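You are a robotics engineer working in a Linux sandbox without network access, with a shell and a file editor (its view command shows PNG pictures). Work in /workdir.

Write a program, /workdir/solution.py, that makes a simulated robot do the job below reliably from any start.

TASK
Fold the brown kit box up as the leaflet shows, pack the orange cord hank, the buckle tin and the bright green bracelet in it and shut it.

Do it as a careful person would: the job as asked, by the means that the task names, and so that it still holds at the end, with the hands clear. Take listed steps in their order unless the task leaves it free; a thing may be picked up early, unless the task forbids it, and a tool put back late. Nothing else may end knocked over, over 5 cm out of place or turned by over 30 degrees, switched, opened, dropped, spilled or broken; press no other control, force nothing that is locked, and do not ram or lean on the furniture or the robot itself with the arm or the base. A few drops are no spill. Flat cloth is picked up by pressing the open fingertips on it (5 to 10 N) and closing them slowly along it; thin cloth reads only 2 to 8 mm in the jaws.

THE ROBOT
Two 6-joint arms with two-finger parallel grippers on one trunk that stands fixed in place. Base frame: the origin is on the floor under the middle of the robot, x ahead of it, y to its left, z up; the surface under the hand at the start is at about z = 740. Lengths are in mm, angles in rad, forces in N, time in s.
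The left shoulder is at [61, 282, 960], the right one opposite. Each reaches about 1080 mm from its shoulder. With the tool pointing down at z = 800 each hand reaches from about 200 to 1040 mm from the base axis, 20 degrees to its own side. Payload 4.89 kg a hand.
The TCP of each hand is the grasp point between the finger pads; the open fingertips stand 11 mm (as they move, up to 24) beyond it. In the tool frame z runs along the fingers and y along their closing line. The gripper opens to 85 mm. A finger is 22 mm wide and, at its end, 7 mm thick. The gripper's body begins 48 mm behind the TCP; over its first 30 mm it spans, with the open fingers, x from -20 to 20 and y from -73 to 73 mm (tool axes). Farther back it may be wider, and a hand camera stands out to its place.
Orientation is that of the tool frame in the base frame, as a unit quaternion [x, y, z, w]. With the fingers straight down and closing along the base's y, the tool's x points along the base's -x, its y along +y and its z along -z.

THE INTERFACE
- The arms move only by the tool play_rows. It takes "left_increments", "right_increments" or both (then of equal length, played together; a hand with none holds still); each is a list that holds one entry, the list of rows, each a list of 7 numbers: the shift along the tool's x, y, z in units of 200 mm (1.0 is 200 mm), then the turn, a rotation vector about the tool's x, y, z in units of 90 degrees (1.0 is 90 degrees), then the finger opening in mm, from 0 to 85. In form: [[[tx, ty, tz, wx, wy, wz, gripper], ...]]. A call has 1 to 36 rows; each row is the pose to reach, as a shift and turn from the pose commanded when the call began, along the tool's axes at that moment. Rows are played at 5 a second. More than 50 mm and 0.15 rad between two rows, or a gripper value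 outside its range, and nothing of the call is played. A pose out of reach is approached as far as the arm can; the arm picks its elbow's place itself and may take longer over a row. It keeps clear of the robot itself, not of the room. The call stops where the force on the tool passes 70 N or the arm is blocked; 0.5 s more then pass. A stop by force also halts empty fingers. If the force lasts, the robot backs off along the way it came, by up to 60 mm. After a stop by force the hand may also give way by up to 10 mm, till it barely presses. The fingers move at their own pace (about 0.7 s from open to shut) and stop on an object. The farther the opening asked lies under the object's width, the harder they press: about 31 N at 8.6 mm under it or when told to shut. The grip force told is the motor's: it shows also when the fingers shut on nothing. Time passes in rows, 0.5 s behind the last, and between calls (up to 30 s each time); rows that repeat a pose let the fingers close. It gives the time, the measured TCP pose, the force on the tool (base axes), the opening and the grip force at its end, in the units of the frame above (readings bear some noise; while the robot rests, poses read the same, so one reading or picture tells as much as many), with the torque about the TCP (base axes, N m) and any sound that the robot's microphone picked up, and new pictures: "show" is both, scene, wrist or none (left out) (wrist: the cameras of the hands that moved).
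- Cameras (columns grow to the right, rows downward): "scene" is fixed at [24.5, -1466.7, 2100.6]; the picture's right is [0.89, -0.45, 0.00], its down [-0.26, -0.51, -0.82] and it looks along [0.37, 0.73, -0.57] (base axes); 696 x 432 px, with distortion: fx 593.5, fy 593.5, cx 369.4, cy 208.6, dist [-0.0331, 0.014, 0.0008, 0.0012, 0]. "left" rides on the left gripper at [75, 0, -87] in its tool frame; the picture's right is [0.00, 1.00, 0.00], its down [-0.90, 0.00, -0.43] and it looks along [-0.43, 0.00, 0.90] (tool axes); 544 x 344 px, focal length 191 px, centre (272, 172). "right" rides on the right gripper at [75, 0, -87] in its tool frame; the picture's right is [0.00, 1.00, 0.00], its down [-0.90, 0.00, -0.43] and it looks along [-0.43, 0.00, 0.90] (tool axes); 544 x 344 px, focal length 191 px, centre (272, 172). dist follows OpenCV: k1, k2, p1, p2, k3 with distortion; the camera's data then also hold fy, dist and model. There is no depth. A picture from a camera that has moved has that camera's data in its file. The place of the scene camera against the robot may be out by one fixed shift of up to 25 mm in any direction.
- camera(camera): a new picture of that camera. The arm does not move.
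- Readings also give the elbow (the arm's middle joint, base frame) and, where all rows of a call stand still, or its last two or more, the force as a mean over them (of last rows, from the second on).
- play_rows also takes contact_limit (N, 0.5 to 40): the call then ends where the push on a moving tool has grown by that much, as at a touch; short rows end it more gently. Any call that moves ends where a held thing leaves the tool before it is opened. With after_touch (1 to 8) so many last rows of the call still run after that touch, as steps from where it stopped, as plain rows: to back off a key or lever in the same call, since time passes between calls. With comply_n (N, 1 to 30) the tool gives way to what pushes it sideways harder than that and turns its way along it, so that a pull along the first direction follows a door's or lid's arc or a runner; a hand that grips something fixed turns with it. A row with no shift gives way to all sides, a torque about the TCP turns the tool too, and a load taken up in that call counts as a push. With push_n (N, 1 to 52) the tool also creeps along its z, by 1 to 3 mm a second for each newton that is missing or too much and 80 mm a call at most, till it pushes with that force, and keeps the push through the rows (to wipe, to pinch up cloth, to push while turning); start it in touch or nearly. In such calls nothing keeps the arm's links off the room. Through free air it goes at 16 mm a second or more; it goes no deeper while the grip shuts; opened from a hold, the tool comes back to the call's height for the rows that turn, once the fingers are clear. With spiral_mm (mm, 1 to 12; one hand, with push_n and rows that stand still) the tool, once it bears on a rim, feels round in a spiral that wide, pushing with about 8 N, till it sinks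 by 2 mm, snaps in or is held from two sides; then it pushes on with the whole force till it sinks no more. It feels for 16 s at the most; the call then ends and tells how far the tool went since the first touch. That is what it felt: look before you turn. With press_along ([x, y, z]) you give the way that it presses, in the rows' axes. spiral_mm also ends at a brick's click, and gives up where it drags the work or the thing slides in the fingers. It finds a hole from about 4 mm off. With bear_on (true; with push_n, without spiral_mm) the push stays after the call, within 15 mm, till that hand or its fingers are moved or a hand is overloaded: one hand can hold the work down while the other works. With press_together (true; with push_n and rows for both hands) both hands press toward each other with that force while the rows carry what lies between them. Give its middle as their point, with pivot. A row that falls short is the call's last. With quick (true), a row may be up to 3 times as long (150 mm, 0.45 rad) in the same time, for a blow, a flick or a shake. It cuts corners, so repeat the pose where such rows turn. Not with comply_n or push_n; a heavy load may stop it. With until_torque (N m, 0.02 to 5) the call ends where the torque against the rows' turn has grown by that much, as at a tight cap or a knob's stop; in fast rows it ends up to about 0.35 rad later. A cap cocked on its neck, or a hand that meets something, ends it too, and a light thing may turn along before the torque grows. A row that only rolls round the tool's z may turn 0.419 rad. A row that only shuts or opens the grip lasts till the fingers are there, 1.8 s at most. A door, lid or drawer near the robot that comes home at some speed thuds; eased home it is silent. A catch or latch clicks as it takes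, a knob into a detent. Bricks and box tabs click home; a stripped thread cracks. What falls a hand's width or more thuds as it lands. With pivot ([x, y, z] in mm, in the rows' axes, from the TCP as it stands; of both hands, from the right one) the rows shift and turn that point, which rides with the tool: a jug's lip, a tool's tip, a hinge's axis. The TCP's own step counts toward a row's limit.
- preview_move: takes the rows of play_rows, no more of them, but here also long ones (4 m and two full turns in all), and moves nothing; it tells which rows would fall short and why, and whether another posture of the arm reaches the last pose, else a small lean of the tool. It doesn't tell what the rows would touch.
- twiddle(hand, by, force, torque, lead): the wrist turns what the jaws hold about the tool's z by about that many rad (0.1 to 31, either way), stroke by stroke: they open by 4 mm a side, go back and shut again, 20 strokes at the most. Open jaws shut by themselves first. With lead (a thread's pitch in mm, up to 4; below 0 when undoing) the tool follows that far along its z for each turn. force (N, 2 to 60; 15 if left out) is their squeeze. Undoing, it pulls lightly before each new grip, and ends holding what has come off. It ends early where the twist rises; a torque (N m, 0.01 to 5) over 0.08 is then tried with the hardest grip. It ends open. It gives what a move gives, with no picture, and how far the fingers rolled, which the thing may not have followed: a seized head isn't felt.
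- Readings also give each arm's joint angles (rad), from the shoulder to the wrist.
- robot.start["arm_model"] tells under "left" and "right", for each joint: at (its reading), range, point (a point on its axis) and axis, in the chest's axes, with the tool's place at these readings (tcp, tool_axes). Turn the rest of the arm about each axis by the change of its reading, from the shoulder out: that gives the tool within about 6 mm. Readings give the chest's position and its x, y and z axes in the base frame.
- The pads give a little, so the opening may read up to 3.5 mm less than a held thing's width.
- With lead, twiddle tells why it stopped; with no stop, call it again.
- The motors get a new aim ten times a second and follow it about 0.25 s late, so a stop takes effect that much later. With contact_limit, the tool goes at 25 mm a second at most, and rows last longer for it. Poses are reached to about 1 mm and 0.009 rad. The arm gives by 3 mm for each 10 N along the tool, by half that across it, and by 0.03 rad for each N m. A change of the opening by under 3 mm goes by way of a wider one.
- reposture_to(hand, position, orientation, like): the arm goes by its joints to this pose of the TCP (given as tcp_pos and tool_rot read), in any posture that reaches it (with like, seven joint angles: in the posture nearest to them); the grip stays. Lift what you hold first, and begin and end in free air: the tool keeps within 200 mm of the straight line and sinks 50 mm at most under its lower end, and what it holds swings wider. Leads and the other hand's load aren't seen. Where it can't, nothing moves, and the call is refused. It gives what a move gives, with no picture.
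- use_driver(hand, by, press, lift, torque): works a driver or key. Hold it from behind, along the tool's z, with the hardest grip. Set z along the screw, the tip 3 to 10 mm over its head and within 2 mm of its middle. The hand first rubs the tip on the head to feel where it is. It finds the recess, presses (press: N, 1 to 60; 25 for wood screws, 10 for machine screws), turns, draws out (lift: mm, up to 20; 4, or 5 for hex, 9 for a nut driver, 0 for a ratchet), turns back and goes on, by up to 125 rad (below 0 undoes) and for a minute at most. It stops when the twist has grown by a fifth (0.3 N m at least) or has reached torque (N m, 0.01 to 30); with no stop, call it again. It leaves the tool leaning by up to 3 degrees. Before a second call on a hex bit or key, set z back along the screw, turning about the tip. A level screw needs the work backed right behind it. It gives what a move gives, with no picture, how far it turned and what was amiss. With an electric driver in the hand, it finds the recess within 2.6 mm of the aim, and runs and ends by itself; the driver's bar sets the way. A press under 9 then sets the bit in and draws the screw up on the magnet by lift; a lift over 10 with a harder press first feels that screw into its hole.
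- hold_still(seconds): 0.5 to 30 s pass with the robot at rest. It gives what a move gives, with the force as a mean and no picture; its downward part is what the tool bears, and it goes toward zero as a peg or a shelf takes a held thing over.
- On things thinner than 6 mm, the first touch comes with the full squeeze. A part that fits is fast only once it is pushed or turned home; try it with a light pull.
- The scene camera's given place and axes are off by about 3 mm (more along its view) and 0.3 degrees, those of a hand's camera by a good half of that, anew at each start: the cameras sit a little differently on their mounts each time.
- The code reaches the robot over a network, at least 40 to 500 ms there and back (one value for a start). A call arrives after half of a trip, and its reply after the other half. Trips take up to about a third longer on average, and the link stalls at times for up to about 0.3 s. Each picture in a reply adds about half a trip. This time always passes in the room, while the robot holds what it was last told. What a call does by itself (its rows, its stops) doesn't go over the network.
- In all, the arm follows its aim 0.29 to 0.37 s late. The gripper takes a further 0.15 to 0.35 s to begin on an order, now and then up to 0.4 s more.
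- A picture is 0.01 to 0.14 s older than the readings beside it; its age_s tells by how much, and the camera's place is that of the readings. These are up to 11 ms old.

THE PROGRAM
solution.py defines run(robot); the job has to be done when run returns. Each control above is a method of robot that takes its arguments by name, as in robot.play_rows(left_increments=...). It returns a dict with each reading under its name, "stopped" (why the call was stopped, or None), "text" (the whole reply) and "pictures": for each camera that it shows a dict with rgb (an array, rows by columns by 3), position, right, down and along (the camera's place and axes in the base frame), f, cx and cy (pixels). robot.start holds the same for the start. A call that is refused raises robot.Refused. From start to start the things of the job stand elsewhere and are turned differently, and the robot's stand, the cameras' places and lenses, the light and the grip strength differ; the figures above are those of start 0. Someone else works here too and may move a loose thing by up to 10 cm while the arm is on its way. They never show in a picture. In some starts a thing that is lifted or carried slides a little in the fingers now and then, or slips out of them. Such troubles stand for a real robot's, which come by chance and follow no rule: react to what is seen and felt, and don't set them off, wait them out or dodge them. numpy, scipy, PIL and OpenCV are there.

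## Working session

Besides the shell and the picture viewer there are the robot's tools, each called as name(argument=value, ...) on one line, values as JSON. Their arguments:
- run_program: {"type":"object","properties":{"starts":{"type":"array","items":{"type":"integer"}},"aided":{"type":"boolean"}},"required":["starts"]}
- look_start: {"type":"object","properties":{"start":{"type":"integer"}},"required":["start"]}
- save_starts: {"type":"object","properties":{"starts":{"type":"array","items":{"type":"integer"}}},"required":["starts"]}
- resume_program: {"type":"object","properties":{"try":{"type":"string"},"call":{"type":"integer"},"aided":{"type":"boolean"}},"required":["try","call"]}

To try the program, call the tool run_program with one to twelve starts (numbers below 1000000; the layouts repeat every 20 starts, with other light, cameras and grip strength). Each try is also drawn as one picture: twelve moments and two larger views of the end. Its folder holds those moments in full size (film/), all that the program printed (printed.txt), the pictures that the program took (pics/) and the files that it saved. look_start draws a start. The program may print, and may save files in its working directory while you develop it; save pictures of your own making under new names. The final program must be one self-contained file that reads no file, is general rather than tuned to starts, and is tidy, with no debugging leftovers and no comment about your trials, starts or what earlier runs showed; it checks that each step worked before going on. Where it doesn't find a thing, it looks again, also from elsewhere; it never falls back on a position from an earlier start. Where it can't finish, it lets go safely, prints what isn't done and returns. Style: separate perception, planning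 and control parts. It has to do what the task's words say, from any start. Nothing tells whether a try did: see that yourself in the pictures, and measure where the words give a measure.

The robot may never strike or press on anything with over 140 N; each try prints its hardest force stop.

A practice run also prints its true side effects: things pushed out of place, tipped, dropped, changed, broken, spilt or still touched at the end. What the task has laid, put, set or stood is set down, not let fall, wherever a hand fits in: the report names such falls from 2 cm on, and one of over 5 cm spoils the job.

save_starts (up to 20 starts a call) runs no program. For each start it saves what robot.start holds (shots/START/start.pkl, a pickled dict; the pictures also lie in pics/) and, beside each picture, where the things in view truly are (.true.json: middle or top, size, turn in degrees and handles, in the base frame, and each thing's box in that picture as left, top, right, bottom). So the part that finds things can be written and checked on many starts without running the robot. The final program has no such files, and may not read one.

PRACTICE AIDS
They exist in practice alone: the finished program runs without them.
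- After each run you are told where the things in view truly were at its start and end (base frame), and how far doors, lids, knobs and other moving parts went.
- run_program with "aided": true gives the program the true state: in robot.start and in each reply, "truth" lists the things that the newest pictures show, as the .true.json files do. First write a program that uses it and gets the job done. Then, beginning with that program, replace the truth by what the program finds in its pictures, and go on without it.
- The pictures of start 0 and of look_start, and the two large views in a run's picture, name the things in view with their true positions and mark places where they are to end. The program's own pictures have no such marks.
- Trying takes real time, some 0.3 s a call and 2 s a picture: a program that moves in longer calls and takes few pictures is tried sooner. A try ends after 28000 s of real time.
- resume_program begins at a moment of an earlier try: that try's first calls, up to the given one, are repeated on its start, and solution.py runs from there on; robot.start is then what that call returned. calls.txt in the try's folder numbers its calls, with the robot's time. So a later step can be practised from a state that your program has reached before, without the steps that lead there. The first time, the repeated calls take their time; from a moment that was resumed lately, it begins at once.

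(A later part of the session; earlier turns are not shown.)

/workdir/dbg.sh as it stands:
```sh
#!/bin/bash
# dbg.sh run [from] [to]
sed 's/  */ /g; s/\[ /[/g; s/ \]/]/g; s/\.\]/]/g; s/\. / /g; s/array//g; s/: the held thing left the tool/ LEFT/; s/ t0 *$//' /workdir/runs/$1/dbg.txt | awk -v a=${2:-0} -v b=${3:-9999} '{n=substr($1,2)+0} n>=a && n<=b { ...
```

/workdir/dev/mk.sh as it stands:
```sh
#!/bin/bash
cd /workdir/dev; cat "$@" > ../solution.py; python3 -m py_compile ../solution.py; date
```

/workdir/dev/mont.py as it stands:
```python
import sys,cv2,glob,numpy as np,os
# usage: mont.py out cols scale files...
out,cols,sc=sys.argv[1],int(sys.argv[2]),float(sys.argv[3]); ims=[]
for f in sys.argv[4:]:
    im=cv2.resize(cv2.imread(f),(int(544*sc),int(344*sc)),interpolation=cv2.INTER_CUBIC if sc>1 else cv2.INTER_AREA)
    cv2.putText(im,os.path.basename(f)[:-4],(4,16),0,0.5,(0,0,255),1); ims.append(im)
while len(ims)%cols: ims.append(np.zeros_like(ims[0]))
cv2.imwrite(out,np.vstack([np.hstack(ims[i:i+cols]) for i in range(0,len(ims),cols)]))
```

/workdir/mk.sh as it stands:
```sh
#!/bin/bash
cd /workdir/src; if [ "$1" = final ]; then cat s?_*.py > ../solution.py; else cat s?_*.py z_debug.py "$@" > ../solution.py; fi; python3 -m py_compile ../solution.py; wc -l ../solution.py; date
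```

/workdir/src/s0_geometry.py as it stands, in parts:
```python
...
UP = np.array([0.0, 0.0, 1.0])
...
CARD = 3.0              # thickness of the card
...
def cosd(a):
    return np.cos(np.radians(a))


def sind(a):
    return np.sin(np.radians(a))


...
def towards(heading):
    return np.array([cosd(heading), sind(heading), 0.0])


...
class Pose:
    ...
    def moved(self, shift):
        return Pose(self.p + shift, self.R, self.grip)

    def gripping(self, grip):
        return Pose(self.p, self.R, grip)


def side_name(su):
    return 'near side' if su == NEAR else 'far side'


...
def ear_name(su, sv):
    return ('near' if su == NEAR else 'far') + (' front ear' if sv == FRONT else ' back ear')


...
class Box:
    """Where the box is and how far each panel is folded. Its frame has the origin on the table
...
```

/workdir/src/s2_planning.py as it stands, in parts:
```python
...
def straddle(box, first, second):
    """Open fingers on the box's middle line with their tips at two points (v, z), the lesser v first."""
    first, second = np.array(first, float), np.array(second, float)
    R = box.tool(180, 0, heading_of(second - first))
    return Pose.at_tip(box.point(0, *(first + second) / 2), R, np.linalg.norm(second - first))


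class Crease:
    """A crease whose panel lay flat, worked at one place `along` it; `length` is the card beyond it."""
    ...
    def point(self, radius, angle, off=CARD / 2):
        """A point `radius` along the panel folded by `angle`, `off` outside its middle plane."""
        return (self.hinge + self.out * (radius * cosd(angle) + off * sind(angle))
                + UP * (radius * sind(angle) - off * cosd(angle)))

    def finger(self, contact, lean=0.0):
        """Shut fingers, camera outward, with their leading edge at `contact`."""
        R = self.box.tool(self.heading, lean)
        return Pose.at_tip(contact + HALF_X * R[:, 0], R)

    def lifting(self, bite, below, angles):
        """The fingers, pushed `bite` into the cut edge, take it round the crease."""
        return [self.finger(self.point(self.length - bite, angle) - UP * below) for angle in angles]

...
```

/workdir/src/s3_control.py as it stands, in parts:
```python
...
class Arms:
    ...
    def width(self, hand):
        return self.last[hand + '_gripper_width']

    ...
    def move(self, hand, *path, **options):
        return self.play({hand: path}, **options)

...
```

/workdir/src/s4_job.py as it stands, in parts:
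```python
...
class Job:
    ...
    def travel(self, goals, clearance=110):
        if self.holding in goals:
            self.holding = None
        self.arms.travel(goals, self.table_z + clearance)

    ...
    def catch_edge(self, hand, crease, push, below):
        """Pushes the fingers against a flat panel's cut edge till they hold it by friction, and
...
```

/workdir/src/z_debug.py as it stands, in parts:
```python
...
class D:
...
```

```bash
cd /workdir && ./dbg.sh 039_start18; echo; grep -n "roll_front" runs/038_start18/dbg.txt; ./dbg.sh 038_start18 | awk '/-- roll_front/{p=1} p' | head -70
```

```text
#3  -- roll_front
#5  B[32.3 8.8] f[1.3 48.5] w0.2 F*[-193.7 10.7] f[-0.2 -0.3] w0.2 | bw=0 fw=0 iw=-0 lid=-0 wt=1 box[0 2.5]
#7  B[32.3 8.8] f[1.2 47.2] w0.2 F*[-184.3 0.1] f[-12.4 6.3] w0.2 | bw=0 fw=0 iw=-0 lid=-0 wt=1 box[0 2.5]
#9  B[32.5 8.8] f[1.5 47.6] w0.2 F*[-183.5 7] f[-11.6 0.4] w0.2 | bw=0 fw=3 iw=2 lid=-0 wt=2 box[0 2.5]
#11  B[32.5 8.8] f[1.5 47.5] w0.2 F*[-88.9 79.2] f[-1.7 2.4] w0.2 | bw=0 fw=52 iw=12 lid=-0 wt=61 box[0 2.5]
#13  B[32.5 8.8] f[2.6 47.8] w0.2 F*[-194.7 79.8] f[-0.4 -0.3] w0.2 | bw=0 fw=26 iw=1 lid=-0 wt=32 box[0 2.5]
#15  B[32.5 8.8] f[2.5 47.9] w0.2 F*[-197.2 22.2] f[-0.4 -0.3] w22.1 | bw=0 fw=26 iw=1 lid=-0 wt=32 box[0 2.5]
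#17  B[32.4 8.8] f[2.6 47.5] w0.2 F*[-63.7 46] f[-3.4 3] w46.7 | bw=0 fw=91 iw=4 lid=-0 wt=52 box[0 2.5]
#19  B[32.4 8.8] f[2.2 45.6] w0.2 F*[-61.3 26.7] f[2.4 27.7] w38.3 | bw=0 fw=90 iw=57 lid=-0 wt=99 box[0 2.5]
#21  B[32.3 8.8] f[1.8 45.2] w0.2 F*[-62.6 26.2] f[7.8 24.3] w38.1 | bw=0 fw=89 iw=60 lid=-0 wt=98 box[0 2.5]
#23  B[32.2 8.8] f[2.1 46.1] w0.2 F*[-62.6 26.1] f[12.2 19.9] w38.1 | bw=0 fw=89 iw=60 lid=-0 wt=98 box[0 2.5]
#25  B[31.9 8.8] f[-0.3 46.6] w0.2 F*[-62.8 26.2] f[19.8 18.8] w38.1 | bw=0 fw=89 iw=60 lid=-0 wt=98 box[0 1.5]
#27  B[31.6 8.5] f[-1 46.3] w0.2 F*[-62.9 26] f[19.6 14.2] w38.1 | bw=0 fw=89 iw=60 lid=-0 wt=98 box[0 1.5]
#29  B[31.1 8.6] f[-1 46.8] w0.2 F*[-64.3 29.7] f[16.1 13.3] w35.2 | bw=0 fw=89 iw=60 lid=-0 wt=98 box[0 0.5]
#31  B[30.7 8.8] f[-3.3 46] w0.2 F*[-66.3 34.5] f[11.2 18] w29.9 | bw=0 fw=89 iw=60 lid=-0 wt=98 box[0 0.5]
#33  B[30.7 8.7] f[-1.6 47] w0.2 F*[-68.8 38.3] f[-6.5 3.8] w16.1 | bw=0 fw=91 iw=47 lid=-0 wt=96 box[0 0.5]
#35  B[30.8 8.7] f[-1.5 47.1] w0.2 F*[-68.2 39.2] f[0.5 2] w29.9 | bw=0 fw=84 iw=41 lid=-0 wt=83 box[0 0.5]
#36  B[30.8 8.7] f[-1.1 47.3] w0.2 F*[-70.5 106.2] f[-0.9 -0.3] w29.5
#36  end fw=52 iw=34 lbe=45 lfe=89 ls=91 rbe=97 rfe=90 rs=91 wt=58 cpu 1

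32:#136 349s -- roll_front
52:#158 426s -- roll_front
66:#172 466s -- roll_front
79:#186 500s !! roll_front stopped in row 2 (left hand): the force on the tool passed its limit at 70 N (the readings are from after the stop); the commanded pose is now the measured one
#136  -- roll_front
#137  B[31.2 8.6] f[2.7 47.5] w0.2 F*[-194.7 11] f[0.2 0.3] w0.2
#138  B[31.2 8.6] f[2.4 47] w0.2 F*[-184.8 0.3] f[-12.8 3.9] w0.2
#139  B[31.3 8.6] f[2.4 46.9] w0.2 F*[-184.1 7.6] f[-11.5 0.3] w0.2
#140  B[31.4 8.6] f[2.3 46.7] w0.2 F*[-90.3 79] f[-1.5 0.5] w0.2
#141  B[31.4 8.6] f[3.1 47.3] w0.2 F*[-196 80.4] f[-0.1 0.4] w0.2
#142  B[31.2 8.6] f[1.2 46.5] w0.2 F*[-197.9 22.3] f[0.1 0.3] w21.8
#143  B[31.3 8.6] f[1.9 47] w0.2 F*[-66.2 46.1] f[-3.9 -0.8] w54.6
#144  B[31.3 8.6] f[1.8 46.2] w0.2 F*[-63.6 20.5] f[-4.4 14.4] w43.8
#145  B[31.3 8.6] f[2.2 46.1] w0.2 F*[-66 20.2] f[-2.6 12.6] w43.1
#146  B[31.3 8.6] f[3.4 46.3] w0.2 F*[-69.1 19.8] f[-1.3 7.6] w43.1
#147  B[31.2 8.6] f[2.8 46.9] w0.2 F*[-71.5 19.3] f[-1.8 4.4] w42.2
#148  B[31.3 8.6] f[2.2 47.6] w0.2 F*[-72.6 19.1] f[1 0.3] w42.2
#149  B[31.3 8.6] f[2.4 47] w0.2 F*[-72.8 22.9] f[-1.3 -0.2] w41.3
#150  B[31.2 8.6] f[1 46.8] w0.2 F*[-72.1 29.2] f[-1.7 2.7] w34.3
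#151  B[31.2 8.6] f[2.3 47] w0.2 F*[-72 29.3] f[-0.9 0.8] w34.3
#152  >> row 4 (right hand) LEFT
#154  B[31 8.7] f[-0.2 46.2] w0.2 F*[-72.2 29.2] f[0.2 6.3] w34.5
#155  B[31 8.8] f[-1.3 46.8] w0.2 F*[-73 104.9] f[-0.1 -0.1] w30.4
#158  box r [679.1 -1] 90.2 q0.94 err[-0.9 -1] 0.2 t0 fw:45 wt:38 iw:26 |fw=50 iw=52 lbe=97 lfe=94 ls=88 rbe=96 rfe=96 rs=92 wt=6
#158  -- roll_front
#159  B[30.1 8.7] f[-0.6 47.6] w0.2 F*[-197.5 22] f[0.1 -0.9] w22.1
#160  B[30 8.8] f[-0.8 46] w0.2 F*[-64.2 45.6] f[-1.7 1.6] w50.8
#161  B[30 8.8] f[-0.7 47.2] w0.2 F*[-62.6 12.5] f[2 1.5] w30.3
#162  B[30 8.8] f[-0.8 47.6] w0.2 F*[-64.3 11.3] f[3.7 0] w26.3
#163  B[30 8.8] f[-0.9 48.1] w0.2 F*[-66.5 11] f[5.6 -3] w21.6
#164  B[29.9 8.8] f[-1.4 47.1] w0.2 F*[-70.3 12.2] f[6.5 -4.8] w14.4
#165  B[29.8 8.9] f[-1.2 47.7] w0.2 F*[-72.6 13.7] f[1.3 -13] w9.3
#166  B[29.8 8.8] f[-1.5 47.4] w0.2 F*[-72.3 13.6] f[1.5 0.3] w16.3
#167  B[29.8 8.8] f[-1.4 47] w0.2 F*[-72.6 14.5] f[1.4 1.2] w30.2
#168  B[29.8 8.8] f[-0.7 47.3] w0.2 F*[-74.2 98.3] f[0.1 0.1] w30.2
#169  B[29.8 8.8] f[-0.8 47.6] w0.2 F*[-72.3 65.7] f[-0.1 -0.3] w0.0
#170  B[29.9 8.7] f[-1.2 45.8] w0.2 F*[-70.1 49.9] f[-2.3 25.5] w0.0
#172  box r [680 -13.1] 90.4 q0.58 err[0.9 -13.1] 0.4 t0 fw:65 |fw=51 iw=79 lbe=97 lfe=94 ls=90 rbe=96 rfe=96 rs=92 wt=28
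#172  -- roll_front
#173  B[42.1 8.8] f[-1 47.8] w0.2 F*[-196.9 22.9] f[0.1 0.9] w22.0
#174  B[42.1 8.8] f[-1.2 48] w0.2 F*[-63.2 45.8] f[-1.1 -0.3] w50.8
#175  B[42.2 8.7] f[-0.6 46.2] w0.2 F*[-65.2 23.5] f[-9.4 20.4] w46.3
#176  B[42.2 8.7] f[-1.5 45.5] w0.2 F*[-65 23.4] f[-1.8 18.9] w46.3
#177  B[42.2 8.7] f[-1 46.4] w0.2 F*[-65.2 23.3] f[7.8 13] w46.3
#178  B[42.1 8.8] f[-0.9 46.4] w0.2 F*[-65.7 23.4] f[13.6 8.6] w46.3
#179  B[41.9 8.8] f[-2.3 47.7] w0.2 F*[-66.4 23.3] f[15.9 2] w46.3
#180  B[41.5 8.9] f[-3.9 47.3] w0.2 F*[-68.3 23.7] f[14.8 0.4] w46.3
#181  B[41.1 9.1] f[-4.1 48.7] w0.2 F*[-69.5 24.8] f[11.3 -5.6] w46.3
#182  B[41 8.9] f[-3.7 47.5] w0.2 F*[-69.7 24.1] f[1 -0.1] w46.3
#183  B[41.1 8.9] f[-3.8 47.5] w0.2 F*[-69.7 24.1] f[0.7 0.2] w46.3
#184  >> row 2 (left hand): the force on the tool passed its limit at 70 N (the readings are from after the stop)
#186  !! roll_front stopped in row 2 (left hand): the force on the tool passed its limit at 70 N (the readings are from after the stop); the commanded pose is now the measured one
#191  box r [678.7 -2.3] 90.0 q0.74 err[0.7 -1.3] -0.0 t0 fw:46 wt:82 iw:21 |fw=48 iw=76 lbe=97 lfe=92 ls=91 rbe=95 rfe=89 rs=92 wt=28
#194  end iw=76 wt=28 cpu 12
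```

```bash
cd /workdir && for r in 037_start1 037_start4 038_start3 038_start7 038_start17; do echo == $r; ./dbg.sh $r | awk '/-- roll_front/{p=1} p' | head -22; done
```

```text
== 037_start1
#142  -- roll_front
#144  F*[-194.9 10.7] f[-0.7 -0.7] w0.2 B[31.3 8.8] f[1.8 48.1] w0.0 | bw=0 fw=0 iw=-0 lid=-0 wt=1 box[-0.3 -0.7]
#146  F*[-187 0.5] f[-16.3 1.9] w0.2 B[31.3 8.8] f[3.3 48.1] w0.0 | bw=0 fw=0 iw=-0 lid=-0 wt=1 box[-0.3 -0.7]
#148  F*[-186.3 8.5] f[-16 1.1] w0.2 B[31.5 8.7] f[3.9 48.7] w0.0 | bw=0 fw=2 iw=3 lid=-0 wt=4 box[-0.3 -0.7]
#150  F*[-89.5 79] f[-1.8 2] w0.2 B[31.5 8.8] f[3.5 48.2] w0.0 | bw=0 fw=51 iw=12 lid=-0 wt=65 box[-0.3 -0.7]
#152  F*[-196 80.5] f[0.1 -0.3] w0.2 B[31.5 8.7] f[5.7 49] w0.0 | bw=0 fw=24 iw=1 lid=-0 wt=33 box[-0.3 -0.7]
#154  F*[-197.4 23.2] f[-0.2 -1.2] w21.9 B[31.4 8.8] f[4.5 48] w0.0 | bw=0 fw=24 iw=1 lid=-0 wt=33 box[-0.3 -0.7]
#156  F*[-64.9 47.1] f[-1.8 1.5] w54.3 B[31.3 8.8] f[4.8 48.8] w0.0 | bw=0 fw=91 iw=6 lid=-0 wt=56 box[-0.3 -0.7]
#157  >> row 9 (left hand) LEFT
#159  >> row 9 (left hand) LEFT
#162  F*[-61.9 11.7] f[1.9 0.2] w30.5 B[32 8.9] f[4.7 48.7] w0.0 | bw=0 fw=90 iw=52 lid=-0 wt=97 box[1.7 1.3]
#164  F*[-64.7 11.7] f[3 -1.4] w24.7 B[32 8.9] f[4.5 49.4] w0.0 | bw=0 fw=89 iw=59 lid=-0 wt=97 box[1.7 1.3]
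#166  F*[-66.4 12] f[8.2 -5.6] w22.8 B[31.7 8.9] f[4.2 50.2] w0.0 | bw=0 fw=89 iw=64 lid=-0 wt=95 box[0.7 0.3]
#168  F*[-69.6 12.9] f[7.1 -5.1] w17.6 B[31.6 8.8] f[0.9 48.3] w0.0 | bw=0 fw=89 iw=89 lid=-0 wt=79 box[0.7 0.3]
#170  F*[-73.1 14.1] f[0.5 -13.1] w9.3 B[31.5 8.9] f[0.9 47.9] w0.0 | bw=0 fw=90 iw=109 lid=-0 wt=72 box[0.7 0.3]
#172  F*[-73.2 13.6] f[-0 -1.2] w15.6 B[31.4 8.8] f[1.6 47.7] w0.0 | bw=0 fw=90 iw=101 lid=-0 wt=78 box[0.7 0.3]
#174  F*[-73.3 14.3] f[0.1 0] w30.2 B[31.4 8.8] f[1.3 47.7] w0.0 | bw=0 fw=90 iw=100 lid=-0 wt=79 box[0.7 0.3]
#176  F*[-72.6 99.2] f[-0.3 -0.1] w30.2 B[31.5 8.8] f[2.5 47] w0.0 | bw=0 fw=90 iw=100 lid=-0 wt=79 box[0.7 0.3]
#178  F*[-71.4 66] f[-0.5 -0.7] w0.0 B[31.5 8.8] f[1.8 47] w0.0 | bw=0 fw=90 iw=100 lid=-0 wt=79 box[0.7 0.3]
#179  >> heard: click, click
#180  F*[-69.4 49.5] f[-0.1 26.4] w0.0 B[31.4 8.8] f[2.1 46.3] w0.0 | bw=0 fw=90 iw=89 lid=-0 wt=90 box[0.7 0.3]
#182  box l [680.8 -0.2] -90.6 q0.79 err[0.8 1.2] -0.6 t0 fw:89 |fw=89 iw=89 lbe=92 lfe=90 ls=91 rbe=93 rfe=90 rs=90 wt=90
== 037_start4
#125  -- roll_front
#127  B[29.9 8.7] f[0.2 44.6] w0.0 F*[-194 11.1] f[-0.1 -0.4] w0.0 | bw=0 fw=0 iw=-0 lid=-0 wt=1 box[-1 -1.3]
#129  B[30.1 8.8] f[0.8 43.9] w0.0 F*[-186.9 0.5] f[-15.6 3.8] w0.0 | bw=0 fw=0 iw=-0 lid=-0 wt=1 box[-1 -0.3]
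#131  B[30.9 9] f[3.1 44.3] w0.0 F*[-185.9 7.4] f[-15.2 0.8] w0.0 | bw=0 fw=2 iw=2 lid=-0 wt=3 box[-1 -0.3]
#133  B[31.1 9] f[3.1 44.4] w0.0 F*[-89.5 78.6] f[-1.9 1.6] w0.0 | bw=0 fw=50 iw=12 lid=-0 wt=65 box[-1 -0.3]
#135  B[31 9] f[3.3 44.5] w0.0 F*[-195.4 81.1] f[0.3 0] w0.0 | bw=0 fw=24 iw=1 lid=-0 wt=34 box[-1 -0.3]
#137  B[31 9] f[3.2 43.9] w0.0 F*[-197.2 22.6] f[0.6 0.1] w21.9 | bw=0 fw=24 iw=1 lid=-0 wt=34 box[-1 -0.3]
#139  B[31 9] f[2.4 44.3] w0.0 F*[-64 46.3] f[-2.6 2.1] w52.5 | bw=0 fw=91 iw=6 lid=-0 wt=60 box[-1 -0.3]
#140  >> row 16 (right hand) LEFT
#143  B[30.6 8.5] f[-0.3 49.6] w0.0 F*[-62.7 12.1] f[1.4 2.4] w30.8 | bw=0 fw=90 iw=52 lid=-0 wt=97 box[0 -0.2]
#145  B[30.6 8.5] f[-1.4 48.4] w0.0 F*[-66.1 11.5] f[2.3 -0.4] w25.5 | bw=0 fw=89 iw=59 lid=-0 wt=97 box[0 -0.2]
#147  B[30.6 8.5] f[0.1 49.5] w0.0 F*[-67.8 11.7] f[5.2 -3.7] w21.6 | bw=0 fw=89 iw=72 lid=-0 wt=90 box[0 -0.2]
#149  B[30.5 8.5] f[0.6 49.8] w0.0 F*[-70.7 12.5] f[5.9 -6.2] w16.0 | bw=0 fw=89 iw=97 lid=-0 wt=74 box[0 -0.2]
#151  B[30.5 8.6] f[1.1 49.6] w0.0 F*[-73.8 13.4] f[-0.9 -12.4] w9.2 | bw=0 fw=90 iw=108 lid=-0 wt=72 box[0 -0.2]
#153  B[30.5 8.5] f[0.3 49.4] w0.0 F*[-73.5 13.7] f[0 -0.2] w15.6 | bw=0 fw=90 iw=102 lid=-0 wt=77 box[0 -0.2]
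#155  B[30.5 8.5] f[0.2 49.5] w0.0 F*[-74.1 14] f[0.2 -0.1] w29.5 | bw=0 fw=90 iw=101 lid=-0 wt=78 box[0 -0.2]
#157  B[30.5 8.5] f[0.7 49.1] w0.0 F*[-74 99.2] f[-0.2 0.2] w29.5 | bw=0 fw=90 iw=101 lid=-0 wt=78 box[0 -0.2]
#159  B[30.5 8.5] f[-0.5 50] w0.0 F*[-71.4 65.8] f[0.5 0.7] w0.0 | bw=0 fw=90 iw=100 lid=-0 wt=79 box[0 -0.2]
#160  >> heard: click, click
#161  B[30.5 8.5] f[-0.2 48.4] w0.0 F*[-69.8 49.9] f[0.4 25.1] w0.0 | bw=0 fw=90 iw=89 lid=-0 wt=90 box[0 -0.2]
#163  box r [679 -0.1] 89.4 q0.93 err[-0 1.9] 0.4 t0 fw:91 |fw=89 iw=89 lbe=94 lfe=90 ls=90 rbe=92 rfe=90 rs=91 wt=90
#167  box lr [675.8 -0.4] 89.6 q0.98 err[0.8 0.6] 0.6
== 038_start3
#131  -- roll_front
#132  F*[-195.6 10.6] f[-0 -0.9] w0.0 B[29.9 9] f[-3.1 44.7] w0.0
#133  F*[-186 0.6] f[-11.1 4.2] w0.0 B[30 9] f[-2.6 45.3] w0.0
#134  F*[-185.6 0.7] f[-14.8 4.6] w0.0 B[30.5 8.9] f[-1.4 44.9] w0.0
#135  F*[-184.7 7.4] f[-13 0.7] w0.0 B[31.3 8.7] f[0.2 45.6] w0.0
#136  F*[-89.7 79.7] f[-1.7 2.3] w0.0 B[31.4 8.7] f[0.3 45.4] w0.0
#137  F*[-196.2 80.2] f[-0.1 0.2] w0.0 B[31.4 8.7] f[0.3 45.2] w0.0
#138  F*[-198.7 23.4] f[0.7 0.8] w21.9 B[31.4 8.7] f[-0.2 45.2] w0.0
#139  F*[-64.7 46.6] f[-3.2 2.7] w53.0 B[31.4 8.7] f[0.2 45.3] w0.0
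#140  >> row 12 (left hand) LEFT
#142  F*[-63.3 12.7] f[1.6 2.9] w30.4 B[31.2 8.7] f[0.6 45] w0.0
#143  F*[-65.3 11.5] f[3.2 1] w24.0 B[31.2 8.7] f[0.5 45.4] w0.0
#144  F*[-66.5 11.7] f[8.7 -3.5] w20.7 B[31.1 8.7] f[0.3 45.5] w0.0
#145  F*[-70.6 12.9] f[7 -5] w13.6 B[31 8.8] f[-0.3 45.1] w0.0
#146  F*[-72.6 13.2] f[4.8 -9] w9.3 B[30.8 8.8] f[-0 46.3] w0.0
#147  F*[-72.4 13] f[-0 0.5] w16.1 B[30.8 8.8] f[-0.4 45.5] w0.0
#148  F*[-73 14.2] f[-0.1 0.1] w30.2 B[30.8 8.8] f[-0.3 45.5] w0.0
#149  F*[-73.9 98.8] f[-0.7 0.1] w30.2 B[30.8 8.8] f[-0.5 43.9] w0.0
#150  F*[-73.1 65.4] f[-0.3 -0.2] w0.0 B[30.8 8.8] f[-1.5 45.7] w0.0
#151  >> heard: click, click
#151  F*[-71.1 49.7] f[-0.8 23.9] w0.0 B[30.8 8.8] f[-0.4 44] w0.0
#153  box l [693.5 -0.7] -91.1 q0.85 err[0.5 0.7] -0.1 t0 fw:90 |fw=89 iw=90 lbe=93 lfe=90 ls=92 rbe=94 rfe=90 rs=91 wt=90
== 038_start7
#125  -- roll_front
#126  F*[-195.4 11.8] f[0.1 0.6] w0.1 B[30.8 8.9] f[-2.3 48.3] w0.0
#127  F*[-185.5 0.1] f[-11.8 4.7] w0.1 B[31 8.9] f[-1.7 47.2] w0.0
#128  F*[-185.3 0.2] f[-13.7 4.8] w0.1 B[31 8.9] f[-1.3 47.3] w0.0
#129  F*[-184.3 7.9] f[-12.7 0.5] w0.1 B[31.6 8.8] f[-0.4 47.8] w0.0
#130  F*[-89.5 79.7] f[-1.8 1.9] w0.1 B[31.3 8.8] f[0.1 47.6] w0.0
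#131  F*[-195.5 81.3] f[-1.1 -0.2] w0.1 B[31.3 8.8] f[0.2 48.3] w0.0
#132  F*[-198.2 23.4] f[-0.2 -0.3] w22.1 B[31.3 8.8] f[0.2 47.1] w0.0
#133  F*[-64.7 46.6] f[-2 2.1] w53.2 B[31.4 8.8] f[0.3 47.5] w0.0
#134  >> row 12 (left hand) LEFT
#136  F*[-62.4 12.7] f[1.5 3.6] w30.3 B[31.4 8.8] f[1.1 45.7] w0.0
#137  F*[-64.5 11.8] f[2.2 1.3] w25.1 B[31.4 8.8] f[1.7 46] w0.0
#138  >> row 1 (left hand) LEFT
#140  F*[-66.5 11.5] f[5.5 -3.9] w21.8 B[31.2 8.7] f[1.2 46.4] w0.0
#141  F*[-69.8 12.6] f[3.4 -3.1] w15.4 B[31 8.6] f[0.5 46.6] w0.0
#142  F*[-72.6 13] f[0.4 -10.2] w9.4 B[30.8 8.7] f[2.4 47.6] w0.0
#143  F*[-72.3 13.1] f[-0 -0.4] w16.3 B[30.8 8.7] f[1.6 46.2] w0.0
#144  F*[-72.6 13.8] f[0.1 0.1] w30.5 B[30.8 8.7] f[1.4 46.2] w0.0
#145  F*[-71.9 98.6] f[-0.1 -0.1] w30.5 B[30.8 8.7] f[1.6 46.1] w0.0
#146  F*[-70.1 66.4] f[0.1 -0.1] w0.2 B[30.7 8.7] f[2.2 46.9] w0.0
#147  >> heard: click, click
#147  F*[-69.5 49.5] f[0.3 26.2] w0.2 B[30.9 8.6] f[1.1 44.9] w0.0
== 038_start17
#114  -- roll_front
#115  B[30.2 8.5] f[-0.6 44.8] w0.3 F*[-194.3 9.3] f[-0.6 -0.7] w0.0
#116  B[30.3 8.6] f[-0.3 43.7] w0.3 F*[-185.7 0.1] f[-13.6 5.2] w0.0
#117  B[31 8.7] f[0.9 43.8] w0.3 F*[-185 6.8] f[-13 0.5] w0.0
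#118  B[31.2 8.7] f[0.9 43.8] w0.3 F*[-89 78.7] f[-1.7 2.1] w0.0
#119  B[31.2 8.7] f[1.4 44.5] w0.3 F*[-196.7 80.4] f[0.5 -0.4] w0.0
#120  B[31.1 8.7] f[0.5 44.4] w0.3 F*[-199 23.3] f[0.2 -0.1] w22.2
#121  B[31.2 8.7] f[0.9 44.1] w0.3 F*[-64.1 46] f[-2.6 3.1] w52.5
#122  >> row 13 (right hand) LEFT
#124  B[31.4 8.4] f[3.3 42.6] w0.3 F*[-62.5 14] f[-0.3 2.6] w30.7
#125  B[31.4 8.4] f[2.8 42.9] w0.3 F*[-65.9 13.2] f[-0.2 3] w23.2
#126  B[31.3 8.4] f[3.5 42.7] w0.3 F*[-66.9 13.6] f[4.8 -1.6] w22.5
#127  B[31.1 8.4] f[2.5 43] w0.3 F*[-71 15] f[2.2 -1] w13.9
#128  B[31.1 8.4] f[2.8 42.8] w0.3 F*[-73.1 15.5] f[-2.1 -7.7] w9.0
#129  B[31.1 8.4] f[2.4 42.6] w0.3 F*[-72.5 15.5] f[0.1 -0.3] w16.8
#130  B[31 8.4] f[2.3 42.7] w0.3 F*[-73.3 16.8] f[-0 -0.1] w29.7
#131  B[31 8.3] f[3.6 43.6] w0.3 F*[-74.5 100.1] f[-0.5 0.3] w30.4
#132  B[30.9 8.3] f[3.6 44.7] w0.3 F*[-70.7 66.5] f[0.1 0] w0.1
#133  >> heard: click, click
#133  B[30.9 8.3] f[2.5 42.5] w0.3 F*[-69.6 49.6] f[-0.4 24] w0.1
#135  box r [689.7 -0.2] 90.1 q0.89 err[-0.3 0.8] 0.1 t0 fw:90 |fw=89 iw=90 lbe=92 lfe=90 ls=90 rbe=95 rfe=90 rs=91 wt=89
#139  box lr [686.7 -1.2] 90.3 q0.98 err[-0.3 -0.2] 0.3
```

```bash
cd /workdir && head -c 600 runs/039_start18/calls.txt; echo; sed -n '130,140p' runs/038_start18/calls.txt | cut -c1-120; ls runs/039_start18 runs/039_start18/pics | head -30; cat dev/pic.py
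```

```text
1 1.5 s hold_still
2 4.2 s play_rows
3 5.4 s play_rows
4 5.6 s camera
5 6.7 s camera
6 12.2 s play_rows
7 12.4 s camera
8 15.6 s play_rows
9 16.1 s camera
10 19.3 s play_rows
11 22.6 s play_rows
12 23.0 s camera
13 24.9 s play_rows
14 28.0 s play_rows
15 30.6 s play_rows
16 32.4 s play_rows
17 34.4 s play_rows
18 36.8 s play_rows
19 38.4 s hold_still
20 39.8 s play_rows
21 42.4 s play_rows
22 44.3 s play_rows
23 46.9 s play_rows
24 47.4 s camera
25 51.0 s play_rows
26 52.1 s play_rows
27 52.5 s camera
28 53.2 s camera
29 57.9 s play_rows
30 58.9 s play_rows
31 59.4 s camera
32 60.0 s camera
33
130 332.0 s play_rows
131 335.8 s play_rows
132 341.3 s play_rows
133 344.1 s play_rows
134 344.5 s camera
135 348.6 s play_rows
136 349.1 s camera
137 353.6 s play_rows
138 357.3 s play_rows
139 360.1 s play_rows
140 366.2 s play_rows
runs/039_start18:
calls.txt
dbg.txt
film
film.png
log.pkl
pics
printed.txt
solution.py

runs/039_start18/pics:
172_right.json
172_right.png
174_left.json
174_left.png
175_right.json
175_right.png
178_left.json
178_left.png
180_left.json
180_left.png
182_left.json
182_left.png
184_left.json
184_left.png
186_left.json
186_left.png
189_left.json
189_left.png
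191_left.json
import sys,pickle,glob,os
# pic.py cols scale run:n ...   (first picture at or after call n)
out=[]
for a in sys.argv[3:]:
    run,n=a.split(':'); L=[e for e in pickle.load(open(f'/workdir/runs/{run}/log.pkl','rb')) if 'cam' in e]
    fs=sorted(f for f in glob.glob(f'/workdir/runs/{run}/pics/*.png') if '/000_' not in f); assert len(fs)==len(L),(len(fs),len(L))
    out.append(next(f for e,f in zip(L,fs) if e['n']>=int(n)))
print(out); os.system(f'python3 /workdir/dev/mont.py /workdir/tmp/m.png {sys.argv[1]} {sys.argv[2]} '+' '.join(out))
```

```bash
cd /workdir && sed -n '132,142p' runs/039_start18/calls.txt; wc -l runs/039_start18/calls.txt; cat runs/039_start18/printed.txt; ls runs/039_start18/pics/*.png | tr '\n' ' '; python3 dev/pic.py 3 1 039_start18:17 039_start18:19 039_start18:25
```

```text
132 336.1 s play_rows
133 338.9 s play_rows
134 339.1 s camera
135 343.2 s play_rows
136 343.6 s camera
137 345.3 s hold_still
138 345.8 s camera
139 346.4 s camera
140 350.9 s play_rows
141 351.4 s camera
142 355.2 s play_rows
172 runs/039_start18/calls.txt
runs/039_start18/pics/172_right.png runs/039_start18/pics/174_left.png runs/039_start18/pics/175_right.png runs/039_start18/pics/178_left.png runs/039_start18/pics/180_left.png runs/039_start18/pics/182_left.png runs/039_start18/pics/184_left.png runs/039_start18/pics/186_left.png runs/039_start18/pics/189_left.png runs/039_start18/pics/191_left.png runs/039_start18/pics/193_left.png runs/039_start18/pics/195_left.png runs/039_start18/pics/197_left.png runs/039_start18/pics/199_left.png runs/039_start18/pics/202_left.png runs/039_start18/pics/204_left.png runs/039_start18/pics/206_left.png runs/039_start18/pics/208_left.png runs/039_start18/pics/210_left.png Traceback (most recent call last):
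  File "/workdir/dev/pic.py", line 6, in <module>
    fs=sorted(f for f in glob.glob(f'/workdir/runs/{run}/pics/*.png') if '/000_' not in f); assert len(fs)==len(L),(len(fs),len(L))
                                                                                                   ^^^^^^^^^^^^^^^
AssertionError: (19, 18)
```

```bash
cd /workdir && cat > src/x_roll.py <<'EOF'

OFF = -2.5
def _inner(angle, radius):
    return np.array([-69.7, 48.5]) + radius * np.array([sind(angle), cosd(angle)]) + CARD / 2 * towards(180 - angle)[:2]
def _setup(robot):
    j = Job(robot); robot.camera(camera='left'); robot.camera(camera='right'); t = D.T['box']; j.table_z = 739.7
    f = {side_name(s): 90 for s in (-1, 1)} | {ear_name(s, e): 92 for s in (-1, 1) for e in (-1, 1)}
    b = Box([*t['centre'][:2], 739.7], t['yaw'] + 90, f); j.box = b; j.holding = b.back_hand
    j.arms.aim[b.back_hand] = j.arms.aim[b.back_hand].moved(-UP * 20)
    hand, box = b.front_hand, b
    crease = Crease(box, 'front wall', length=98.5)
    bite, angle = j.catch_edge(hand, crease, 14, 1.5)
    j.arms.move(hand, *crease.lifting(bite, 1.5, np.linspace(angle, 55, 9)[1:]),
                   crease.finger(box.point(0, -110, 80)), crease.finger(box.point(0, -78, 78)), step=12, rest=12)
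    j.arms.move(hand, crease.finger(box.point(0, -185, 80)), step=25)
    j.box = Box(b.point(0, OFF), b.heading, f)
    return j, hand, j.box
def _run(robot):
    j, hand, box = _setup(robot); move = j.arms.move
    def low_down(upper, opening):
        return straddle(box, upper - opening * towards(44)[:2], upper)
    lower, upper = np.array([-82, 27]), np.array([-45, 62.5])
    push = [low_down(np.array([-190, 30]), 22), low_down(np.array([-140, 40]), 30)]
    push += [straddle(box, lower + shift, upper + shift) for shift in ([-50, -10], [-20, -4], [0, 0])]
    roll = [straddle(box, outer, _inner(angle, radius)) for outer, angle, radius in (((-80, 24), 90, 32), ((-79, 18), 120, 33), ((-79, 12), 140, 36))]
    roll.append(straddle(box, (-78, 11), (-48, 11)))
    j.travel({hand: push[0]}, 80)
    D.trace = (j, 'front_hand')
    move(hand, *push[1:], step=10)
    for p in roll: move(hand, p, step=4, turn=0.06, rest=1)
EOF
./mk.sh x_roll.py
```

```text
1684 ../solution.py
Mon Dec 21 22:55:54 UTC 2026
```

resume_program(try="038_start18", call=136, aided=true)

```text
start 18: the program ran to its end; ended at 387 s after 19 calls; force stops 0; side effects: kit box is still touched; kit box front is still touched; kit box inner is still touched; picture: runs/040_start18/film.png
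truly, at the start (base frame, mm): brown kit box middle [819.0, 33.0, 741.0], turned 9.0 degrees; orange cord hank middle [995.0, 408.0, 750.0], turned 167.0 degrees; brown kit box inside top [819.0, 35.0, 743.0], turned 9.0 degrees; buckle tin middle [715.0, -321.0, 749.0], turned 101.0 degrees; bright green bracelet middle [1020.0, -161.0, 749.0], turned 126.0 degrees; brown kit box left front ear middle [726.0, -84.0, 741.0], turned to -0.0 degrees (shut 90.0, open 0.0); brown kit box left lid wing middle [691.0, 215.0, 741.0], turned to 0.0 degrees (shut 90.0, open 0.0); brown kit box inner wall middle [842.0, -119.0, 741.0], turned to 0.0 degrees (shut 90.0, open 0.0); brown kit box wall top middle [838.0, -92.0, 741.0], turned to -0.0 degrees (shut 90.0, open 0.0); brown kit box left back ear middle [696.0, 116.0, 741.0], turned to 0.0 degrees (shut 90.0, open 0.0); brown kit box left side middle [710.0, 17.0, 741.0], turned to 0.0 degrees (shut 90.0, open 0.0); brown kit box front wall middle [834.0, -66.0, 741.0], turned to -0.0 degrees (shut 90.0, open 0.0); brown kit box lid flap middle [777.0, 316.0, 741.0], turned to 0.0 degrees (shut 90.0, open 0.0); brown kit box lid middle [790.0, 226.0, 741.0], turned to 0.0 degrees (shut 90.0, open 0.0); brown kit box back wall middle [804.0, 132.0, 741.0], turned to -0.0 degrees (shut 90.0, open 0.0); brown kit box right front ear middle [943.0, -52.0, 741.0], turned to -0.0 degrees (shut 90.0, open 0.0)
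truly, at the end (base frame, mm): brown kit box middle [681.0, -2.0, 741.0], turned 0.0 degrees; brown kit box inside top [681.0, 0.0, 743.0], turned 0.0 degrees; buckle tin middle [758.0, -319.0, 749.0], turned 100.0 degrees; bright green bracelet middle [1020.0, -161.0, 749.0], turned 126.0 degrees; brown kit box wall top middle [680.0, -75.0, 788.0], turned to 92.6 degrees (shut 90.0, open 0.0); brown kit box front wall middle [680.0, -78.0, 765.0], turned to 90.5 degrees (shut 90.0, open 0.0); brown kit box inner wall middle [680.0, -48.0, 784.0], turned to 6.0 degrees (shut 90.0, open 0.0); brown kit box right front ear middle [737.0, -75.0, 764.0], turned to 90.0 degrees (shut 90.0, open 0.0); brown kit box left front ear middle [623.0, -75.0, 765.0], turned to 90.0 degrees (shut 90.0, open 0.0); brown kit box back wall middle [681.0, 98.0, 741.0], turned to 0.3 degrees (shut 90.0, open 0.0); brown kit box right back ear middle [741.0, 67.0, 764.0], turned to 97.5 degrees (shut 90.0, open 0.0); brown kit box left back ear middle [614.0, 90.0, 765.0], turned to 45.3 degrees (shut 90.0, open 0.0); brown kit box left side middle [594.0, -2.0, 765.0], turned to 90.8 degrees (shut 90.0, open 0.0); brown kit box right side middle [766.0, -2.0, 765.0], turned to 91.4 degrees (shut 90.0, open 0.0); brown kit box lid middle [682.0, 193.0, 742.0], turned to -0.2 degrees (shut 90.0, open 0.0); brown kit box left lid wing middle [582.0, 197.0, 742.0], turned to 0.2 degrees (shut 90.0, open 0.0)
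truly, parts that move: brown kit box left front ear turns from 90 (shut) to 0 (open) degrees: -0 at the start, -0 to 93.7 on the way, 90 at the end; brown kit box left lid wing turns from 90 (shut) to 0 (open) degrees: 0 at the start, 0 to 0.2 on the way, 0.2 at the end; brown kit box inner wall turns from 90 (shut) to 0 (open) degrees: 0 at the start, 0 to 15.8 on the way, 6 at the end; brown kit box wall top turns from 90 (shut) to 0 (open) degrees: -0 at the start, -0 to 98.6 on the way, 92.6 at the end; brown kit box left back ear turns from 90 (shut) to 0 (open) degrees: 0 at the start, 0 to 45.4 on the way, 45.3 at the end; brown kit box left side turns from 90 (shut) to 0 (open) degrees: 0 at the start, 0 to 90.8 on the way, 90.8 at the end; brown kit box front wall turns from 90 (shut) to 0 (open) degrees: -0 at the start, -0 to 90.7 on the way, 90.5 at the end; brown kit box lid flap turns from 90 (shut) to 0 (open) degrees: 0 at the start, 0 to 0 on the way, 0 at the end
```

```bash
cd /workdir && ./dbg.sh 040_start18; cat runs/040_start18/printed.txt; ls runs/040_start18/pics/*.png | tr '\n' ' '
```

```text
#11  B[32.6 8.9] f[4 47.1] w0.0 F*[-63.5 45.3] f[-2.6 1.4] w52.6 | bw=0 fw=91 iw=3 lid=-0 wt=50 box[0 2.5]
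#13  B[32.6 8.8] f[4.4 48.6] w0.0 F*[-58.1 40.2] f[-1.3 5.8] w54.0 | bw=0 fw=91 iw=6 lid=-0 wt=64 box[0 2.5]
#15  B[32.6 8.8] f[3.3 46.6] w0.0 F*[-58.4 32.9] f[-1.1 13.7] w46.1 | bw=0 fw=88 iw=8 lid=-0 wt=97 box[0 2.5]
#17  B[32.5 8.9] f[2.9 45.4] w0.0 F*[-59.3 30.9] f[3.3 26.5] w45.1 | bw=0 fw=87 iw=16 lid=-0 wt=99 box[1 2.5]
#19  B[32.4 8.9] f[3.9 46.9] w0.0 F*[-64.8 17.9] f[-6.8 12.2] w36.1 | bw=0 fw=90 iw=6 lid=-0 wt=93 box[1 2.5]
#19  end fw=90 iw=6 lbe=45 lfe=90 ls=91 rbe=98 rfe=90 rs=91 wt=93 cpu 1
runs/040_start18/pics/173_right.png runs/040_start18/pics/175_left.png runs/040_start18/pics/176_right.png runs/040_start18/pics/185_right.png runs/040_start18/pics/187_right.png runs/040_start18/pics/189_right.png runs/040_start18/pics/191_right.png runs/040_start18/pics/194_right.png 
```

```bash
cd /workdir && python3 dev/mont.py tmp/m.png 3 1 runs/040_start18/pics/{185,187,189,191,194}_right.png
```

```text
(no output)
```

View /workdir/tmp/m.png

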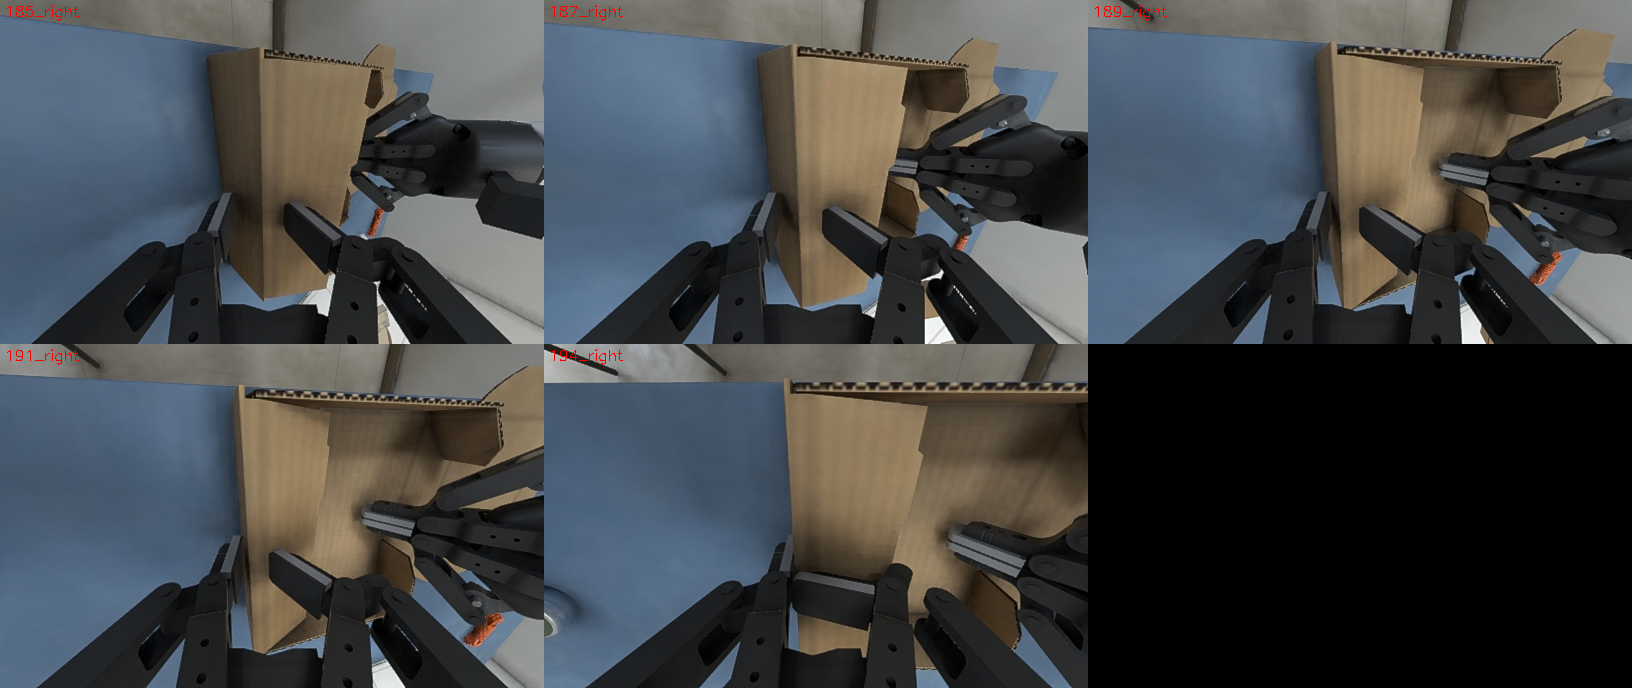

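```bash
cd /workdir && python3 - <<'EOF'
s=open('src/x_roll.py').read()
s=s[:s.index('def _run(robot):')]+'''def _run(robot):
    j, hand, box = _setup(robot); move = j.arms.move
    def slanted(upper, opening=47):
        return straddle(box, np.array(upper) - opening * towards(44)[:2], upper)
    push = [slanted(p) for p in ((-185, 48), (-139, 53), (-113, 69), (-84, 74.5))] + [straddle(box, (-88, 33), (-56, 67.5))]
    roll = [straddle(box, outer, inner) for outer, inner in (((-79.5, 26), (-38.5, 55)), ((-78.5, 23), _inner(105, 36)), ((-78.5, 22), _inner(122, 36)), ((-78.5, 19), _inner(140, 36.5)), ((-78, 15), (-48, 15)))]
    squeeze = [straddle(box, (-78, z), (-78 + max(opening, 10), z)).gripping(opening) for opening, z in ((24, 14), (18, 15), (12, 17), (0, 20), (0, 23), (0, 26))]
    j.travel({hand: push[0]}, 80)
    D.trace = (j, 'front_hand')
    move(hand, *push[1:4], step=10)
    move(hand, push[4], step=10)
    for p in roll: move(hand, p, step=4, turn=0.06, rest=1)
    for p in squeeze:
        move(hand, p, step=1, rest=1)
        if j.arms.width(hand) < 11: break
'''
open('src/x_roll.py','w').write(s)
EOF
./mk.sh x_roll.py
```

```text
1686 ../solution.py
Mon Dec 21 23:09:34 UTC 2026
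```

resume_program(try="038_start18", call=136, aided=true)

```text
start 18: the program ran to its end; ended at 406 s after 33 calls; force stops 0; side effects: kit box is still touched; kit box front is still touched; kit box inner is still touched; picture: runs/041_start18/film.png
truly, at the start (base frame, mm): brown kit box middle [819.0, 33.0, 741.0], turned 9.0 degrees; orange cord hank middle [995.0, 408.0, 750.0], turned 167.0 degrees; brown kit box inside top [819.0, 35.0, 743.0], turned 9.0 degrees; buckle tin middle [715.0, -321.0, 749.0], turned 101.0 degrees; bright green bracelet middle [1020.0, -161.0, 749.0], turned 126.0 degrees; brown kit box left front ear middle [726.0, -84.0, 741.0], turned to -0.0 degrees (shut 90.0, open 0.0); brown kit box left lid wing middle [691.0, 215.0, 741.0], turned to 0.0 degrees (shut 90.0, open 0.0); brown kit box inner wall middle [842.0, -119.0, 741.0], turned to 0.0 degrees (shut 90.0, open 0.0); brown kit box wall top middle [838.0, -92.0, 741.0], turned to -0.0 degrees (shut 90.0, open 0.0); brown kit box left back ear middle [696.0, 116.0, 741.0], turned to 0.0 degrees (shut 90.0, open 0.0); brown kit box left side middle [710.0, 17.0, 741.0], turned to 0.0 degrees (shut 90.0, open 0.0); brown kit box front wall middle [834.0, -66.0, 741.0], turned to -0.0 degrees (shut 90.0, open 0.0); brown kit box lid flap middle [777.0, 316.0, 741.0], turned to 0.0 degrees (shut 90.0, open 0.0); brown kit box lid middle [790.0, 226.0, 741.0], turned to 0.0 degrees (shut 90.0, open 0.0); brown kit box back wall middle [804.0, 132.0, 741.0], turned to -0.0 degrees (shut 90.0, open 0.0); brown kit box right front ear middle [943.0, -52.0, 741.0], turned to -0.0 degrees (shut 90.0, open 0.0)
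truly, at the end (base frame, mm): brown kit box middle [681.0, -3.0, 741.0], turned -1.0 degrees; brown kit box inside top [681.0, -2.0, 743.0], turned -1.0 degrees; buckle tin middle [758.0, -319.0, 749.0], turned 100.0 degrees; bright green bracelet middle [1020.0, -161.0, 749.0], turned 126.0 degrees; brown kit box wall top middle [681.0, -76.0, 790.0], turned to 70.5 degrees (shut 90.0, open 0.0); brown kit box inner wall middle [681.0, -73.0, 768.0], turned to 109.6 degrees (shut 90.0, open 0.0); brown kit box front wall middle [680.0, -80.0, 765.0], turned to 90.0 degrees (shut 90.0, open 0.0); brown kit box left front ear middle [623.0, -76.0, 765.0], turned to 89.6 degrees (shut 90.0, open 0.0); brown kit box right front ear middle [737.0, -77.0, 764.0], turned to 89.6 degrees (shut 90.0, open 0.0); brown kit box back wall middle [683.0, 97.0, 741.0], turned to 0.3 degrees (shut 90.0, open 0.0); brown kit box right back ear middle [742.0, 66.0, 764.0], turned to 97.4 degrees (shut 90.0, open 0.0); brown kit box left back ear middle [615.0, 89.0, 765.0], turned to 45.3 degrees (shut 90.0, open 0.0); brown kit box left side middle [595.0, -2.0, 765.0], turned to 90.2 degrees (shut 90.0, open 0.0); brown kit box right side middle [767.0, -4.0, 765.0], turned to 91.4 degrees (shut 90.0, open 0.0); brown kit box lid middle [684.0, 192.0, 742.0], turned to -0.2 degrees (shut 90.0, open 0.0); brown kit box left lid wing middle [584.0, 196.0, 742.0], turned to 0.2 degrees (shut 90.0, open 0.0)
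truly, parts that move: brown kit box left front ear turns from 90 (shut) to 0 (open) degrees: -0 at the start, -0 to 93.4 on the way, 89.6 at the end; brown kit box left lid wing turns from 90 (shut) to 0 (open) degrees: 0 at the start, 0 to 0.2 on the way, 0.2 at the end; brown kit box inner wall turns from 90 (shut) to 0 (open) degrees: 0 at the start, 0 to 109.6 on the way, 109.6 at the end; brown kit box wall top turns from 90 (shut) to 0 (open) degrees: -0 at the start, -0 to 98.1 on the way, 70.5 at the end; brown kit box left back ear turns from 90 (shut) to 0 (open) degrees: 0 at the start, 0 to 45.4 on the way, 45.3 at the end; brown kit box left side turns from 90 (shut) to 0 (open) degrees: 0 at the start, 0 to 90.3 on the way, 90.2 at the end; brown kit box front wall turns from 90 (shut) to 0 (open) degrees: -0 at the start, -0 to 90.7 on the way, 90 at the end; brown kit box lid flap turns from 90 (shut) to 0 (open) degrees: 0 at the start, 0 to 0 on the way, 0 at the end
```

```bash
cd /workdir; ./dbg.sh 041_start18; cat runs/041_start18/printed.txt; python3 dev/mont.py tmp/m.png 4 0.75 $(ls runs/041_start18/pics/*.png | tail -n +4 | head -8)
```

```text
#11  B[32.7 8.8] f[3.8 47.2] w0.0 F*[-100.7 58] f[-1.9 -0.4] w47.2 | bw=0 fw=63 iw=4 lid=-0 wt=49 box[0 2.5]
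#13  B[32.7 8.8] f[4 48.1] w0.0 F*[-71.3 51] f[-1.3 1.8] w47.7 | bw=0 fw=82 iw=6 lid=-0 wt=57 box[0 2.5]
#15  B[32.7 8.8] f[3.1 47.1] w0.0 F*[-59 41.7] f[-2.4 2.3] w50.8 | bw=0 fw=91 iw=9 lid=-0 wt=71 box[0 2.5]
#17  B[32.7 8.8] f[4 47.8] w0.0 F*[-56 33.6] f[-0.8 3.3] w50.8 | bw=0 fw=91 iw=8 lid=-0 wt=91 box[0 2.5]
#19  B[32.6 8.7] f[4.2 47.4] w0.0 F*[-57.5 29.2] f[-0 5.1] w41.2 | bw=0 fw=89 iw=19 lid=-0 wt=98 box[0 2.5]
#21  B[32.6 8.7] f[4.3 47] w0.0 F*[-60.6 23] f[0.8 4.3] w33.6 | bw=0 fw=89 iw=37 lid=-0 wt=98 box[0 2.5]
#23  B[32.5 8.7] f[4 48.1] w0.0 F*[-61.9 16.9] f[2.3 3.9] w30.7 | bw=0 fw=89 iw=48 lid=-0 wt=98 box[0 2.5]
#24  >> row 5 (right hand) LEFT
#27  B[32.2 8.9] f[1.4 49.7] w0.0 F*[-64.7 15.3] f[2.9 1.6] w24.5 | bw=0 fw=89 iw=58 lid=-0 wt=97 box[1 1.5]
#29  B[32.1 8.9] f[-0 48.6] w0.0 F*[-66.3 14.9] f[7.9 -0.1] w21.5 | bw=0 fw=89 iw=66 lid=-0 wt=94 box[1 1.5]
#31  B[31.9 8.9] f[-0.2 49] w0.0 F*[-68.7 16.2] f[9.1 -2.9] w16.9 | bw=0 fw=89 iw=89 lid=-0 wt=78 box[1 1.5]
#33  B[31.3 8.9] f[-0.8 48.9] w0.0 F*[-72.2 16.7] f[2.6 -5.1] w9.6 | bw=0 fw=90 iw=110 lid=-0 wt=70 box[1 1.5]
#33  end fw=90 iw=110 lbe=45 lfe=90 ls=90 rbe=97 rfe=90 rs=91 wt=70 cpu 1
```

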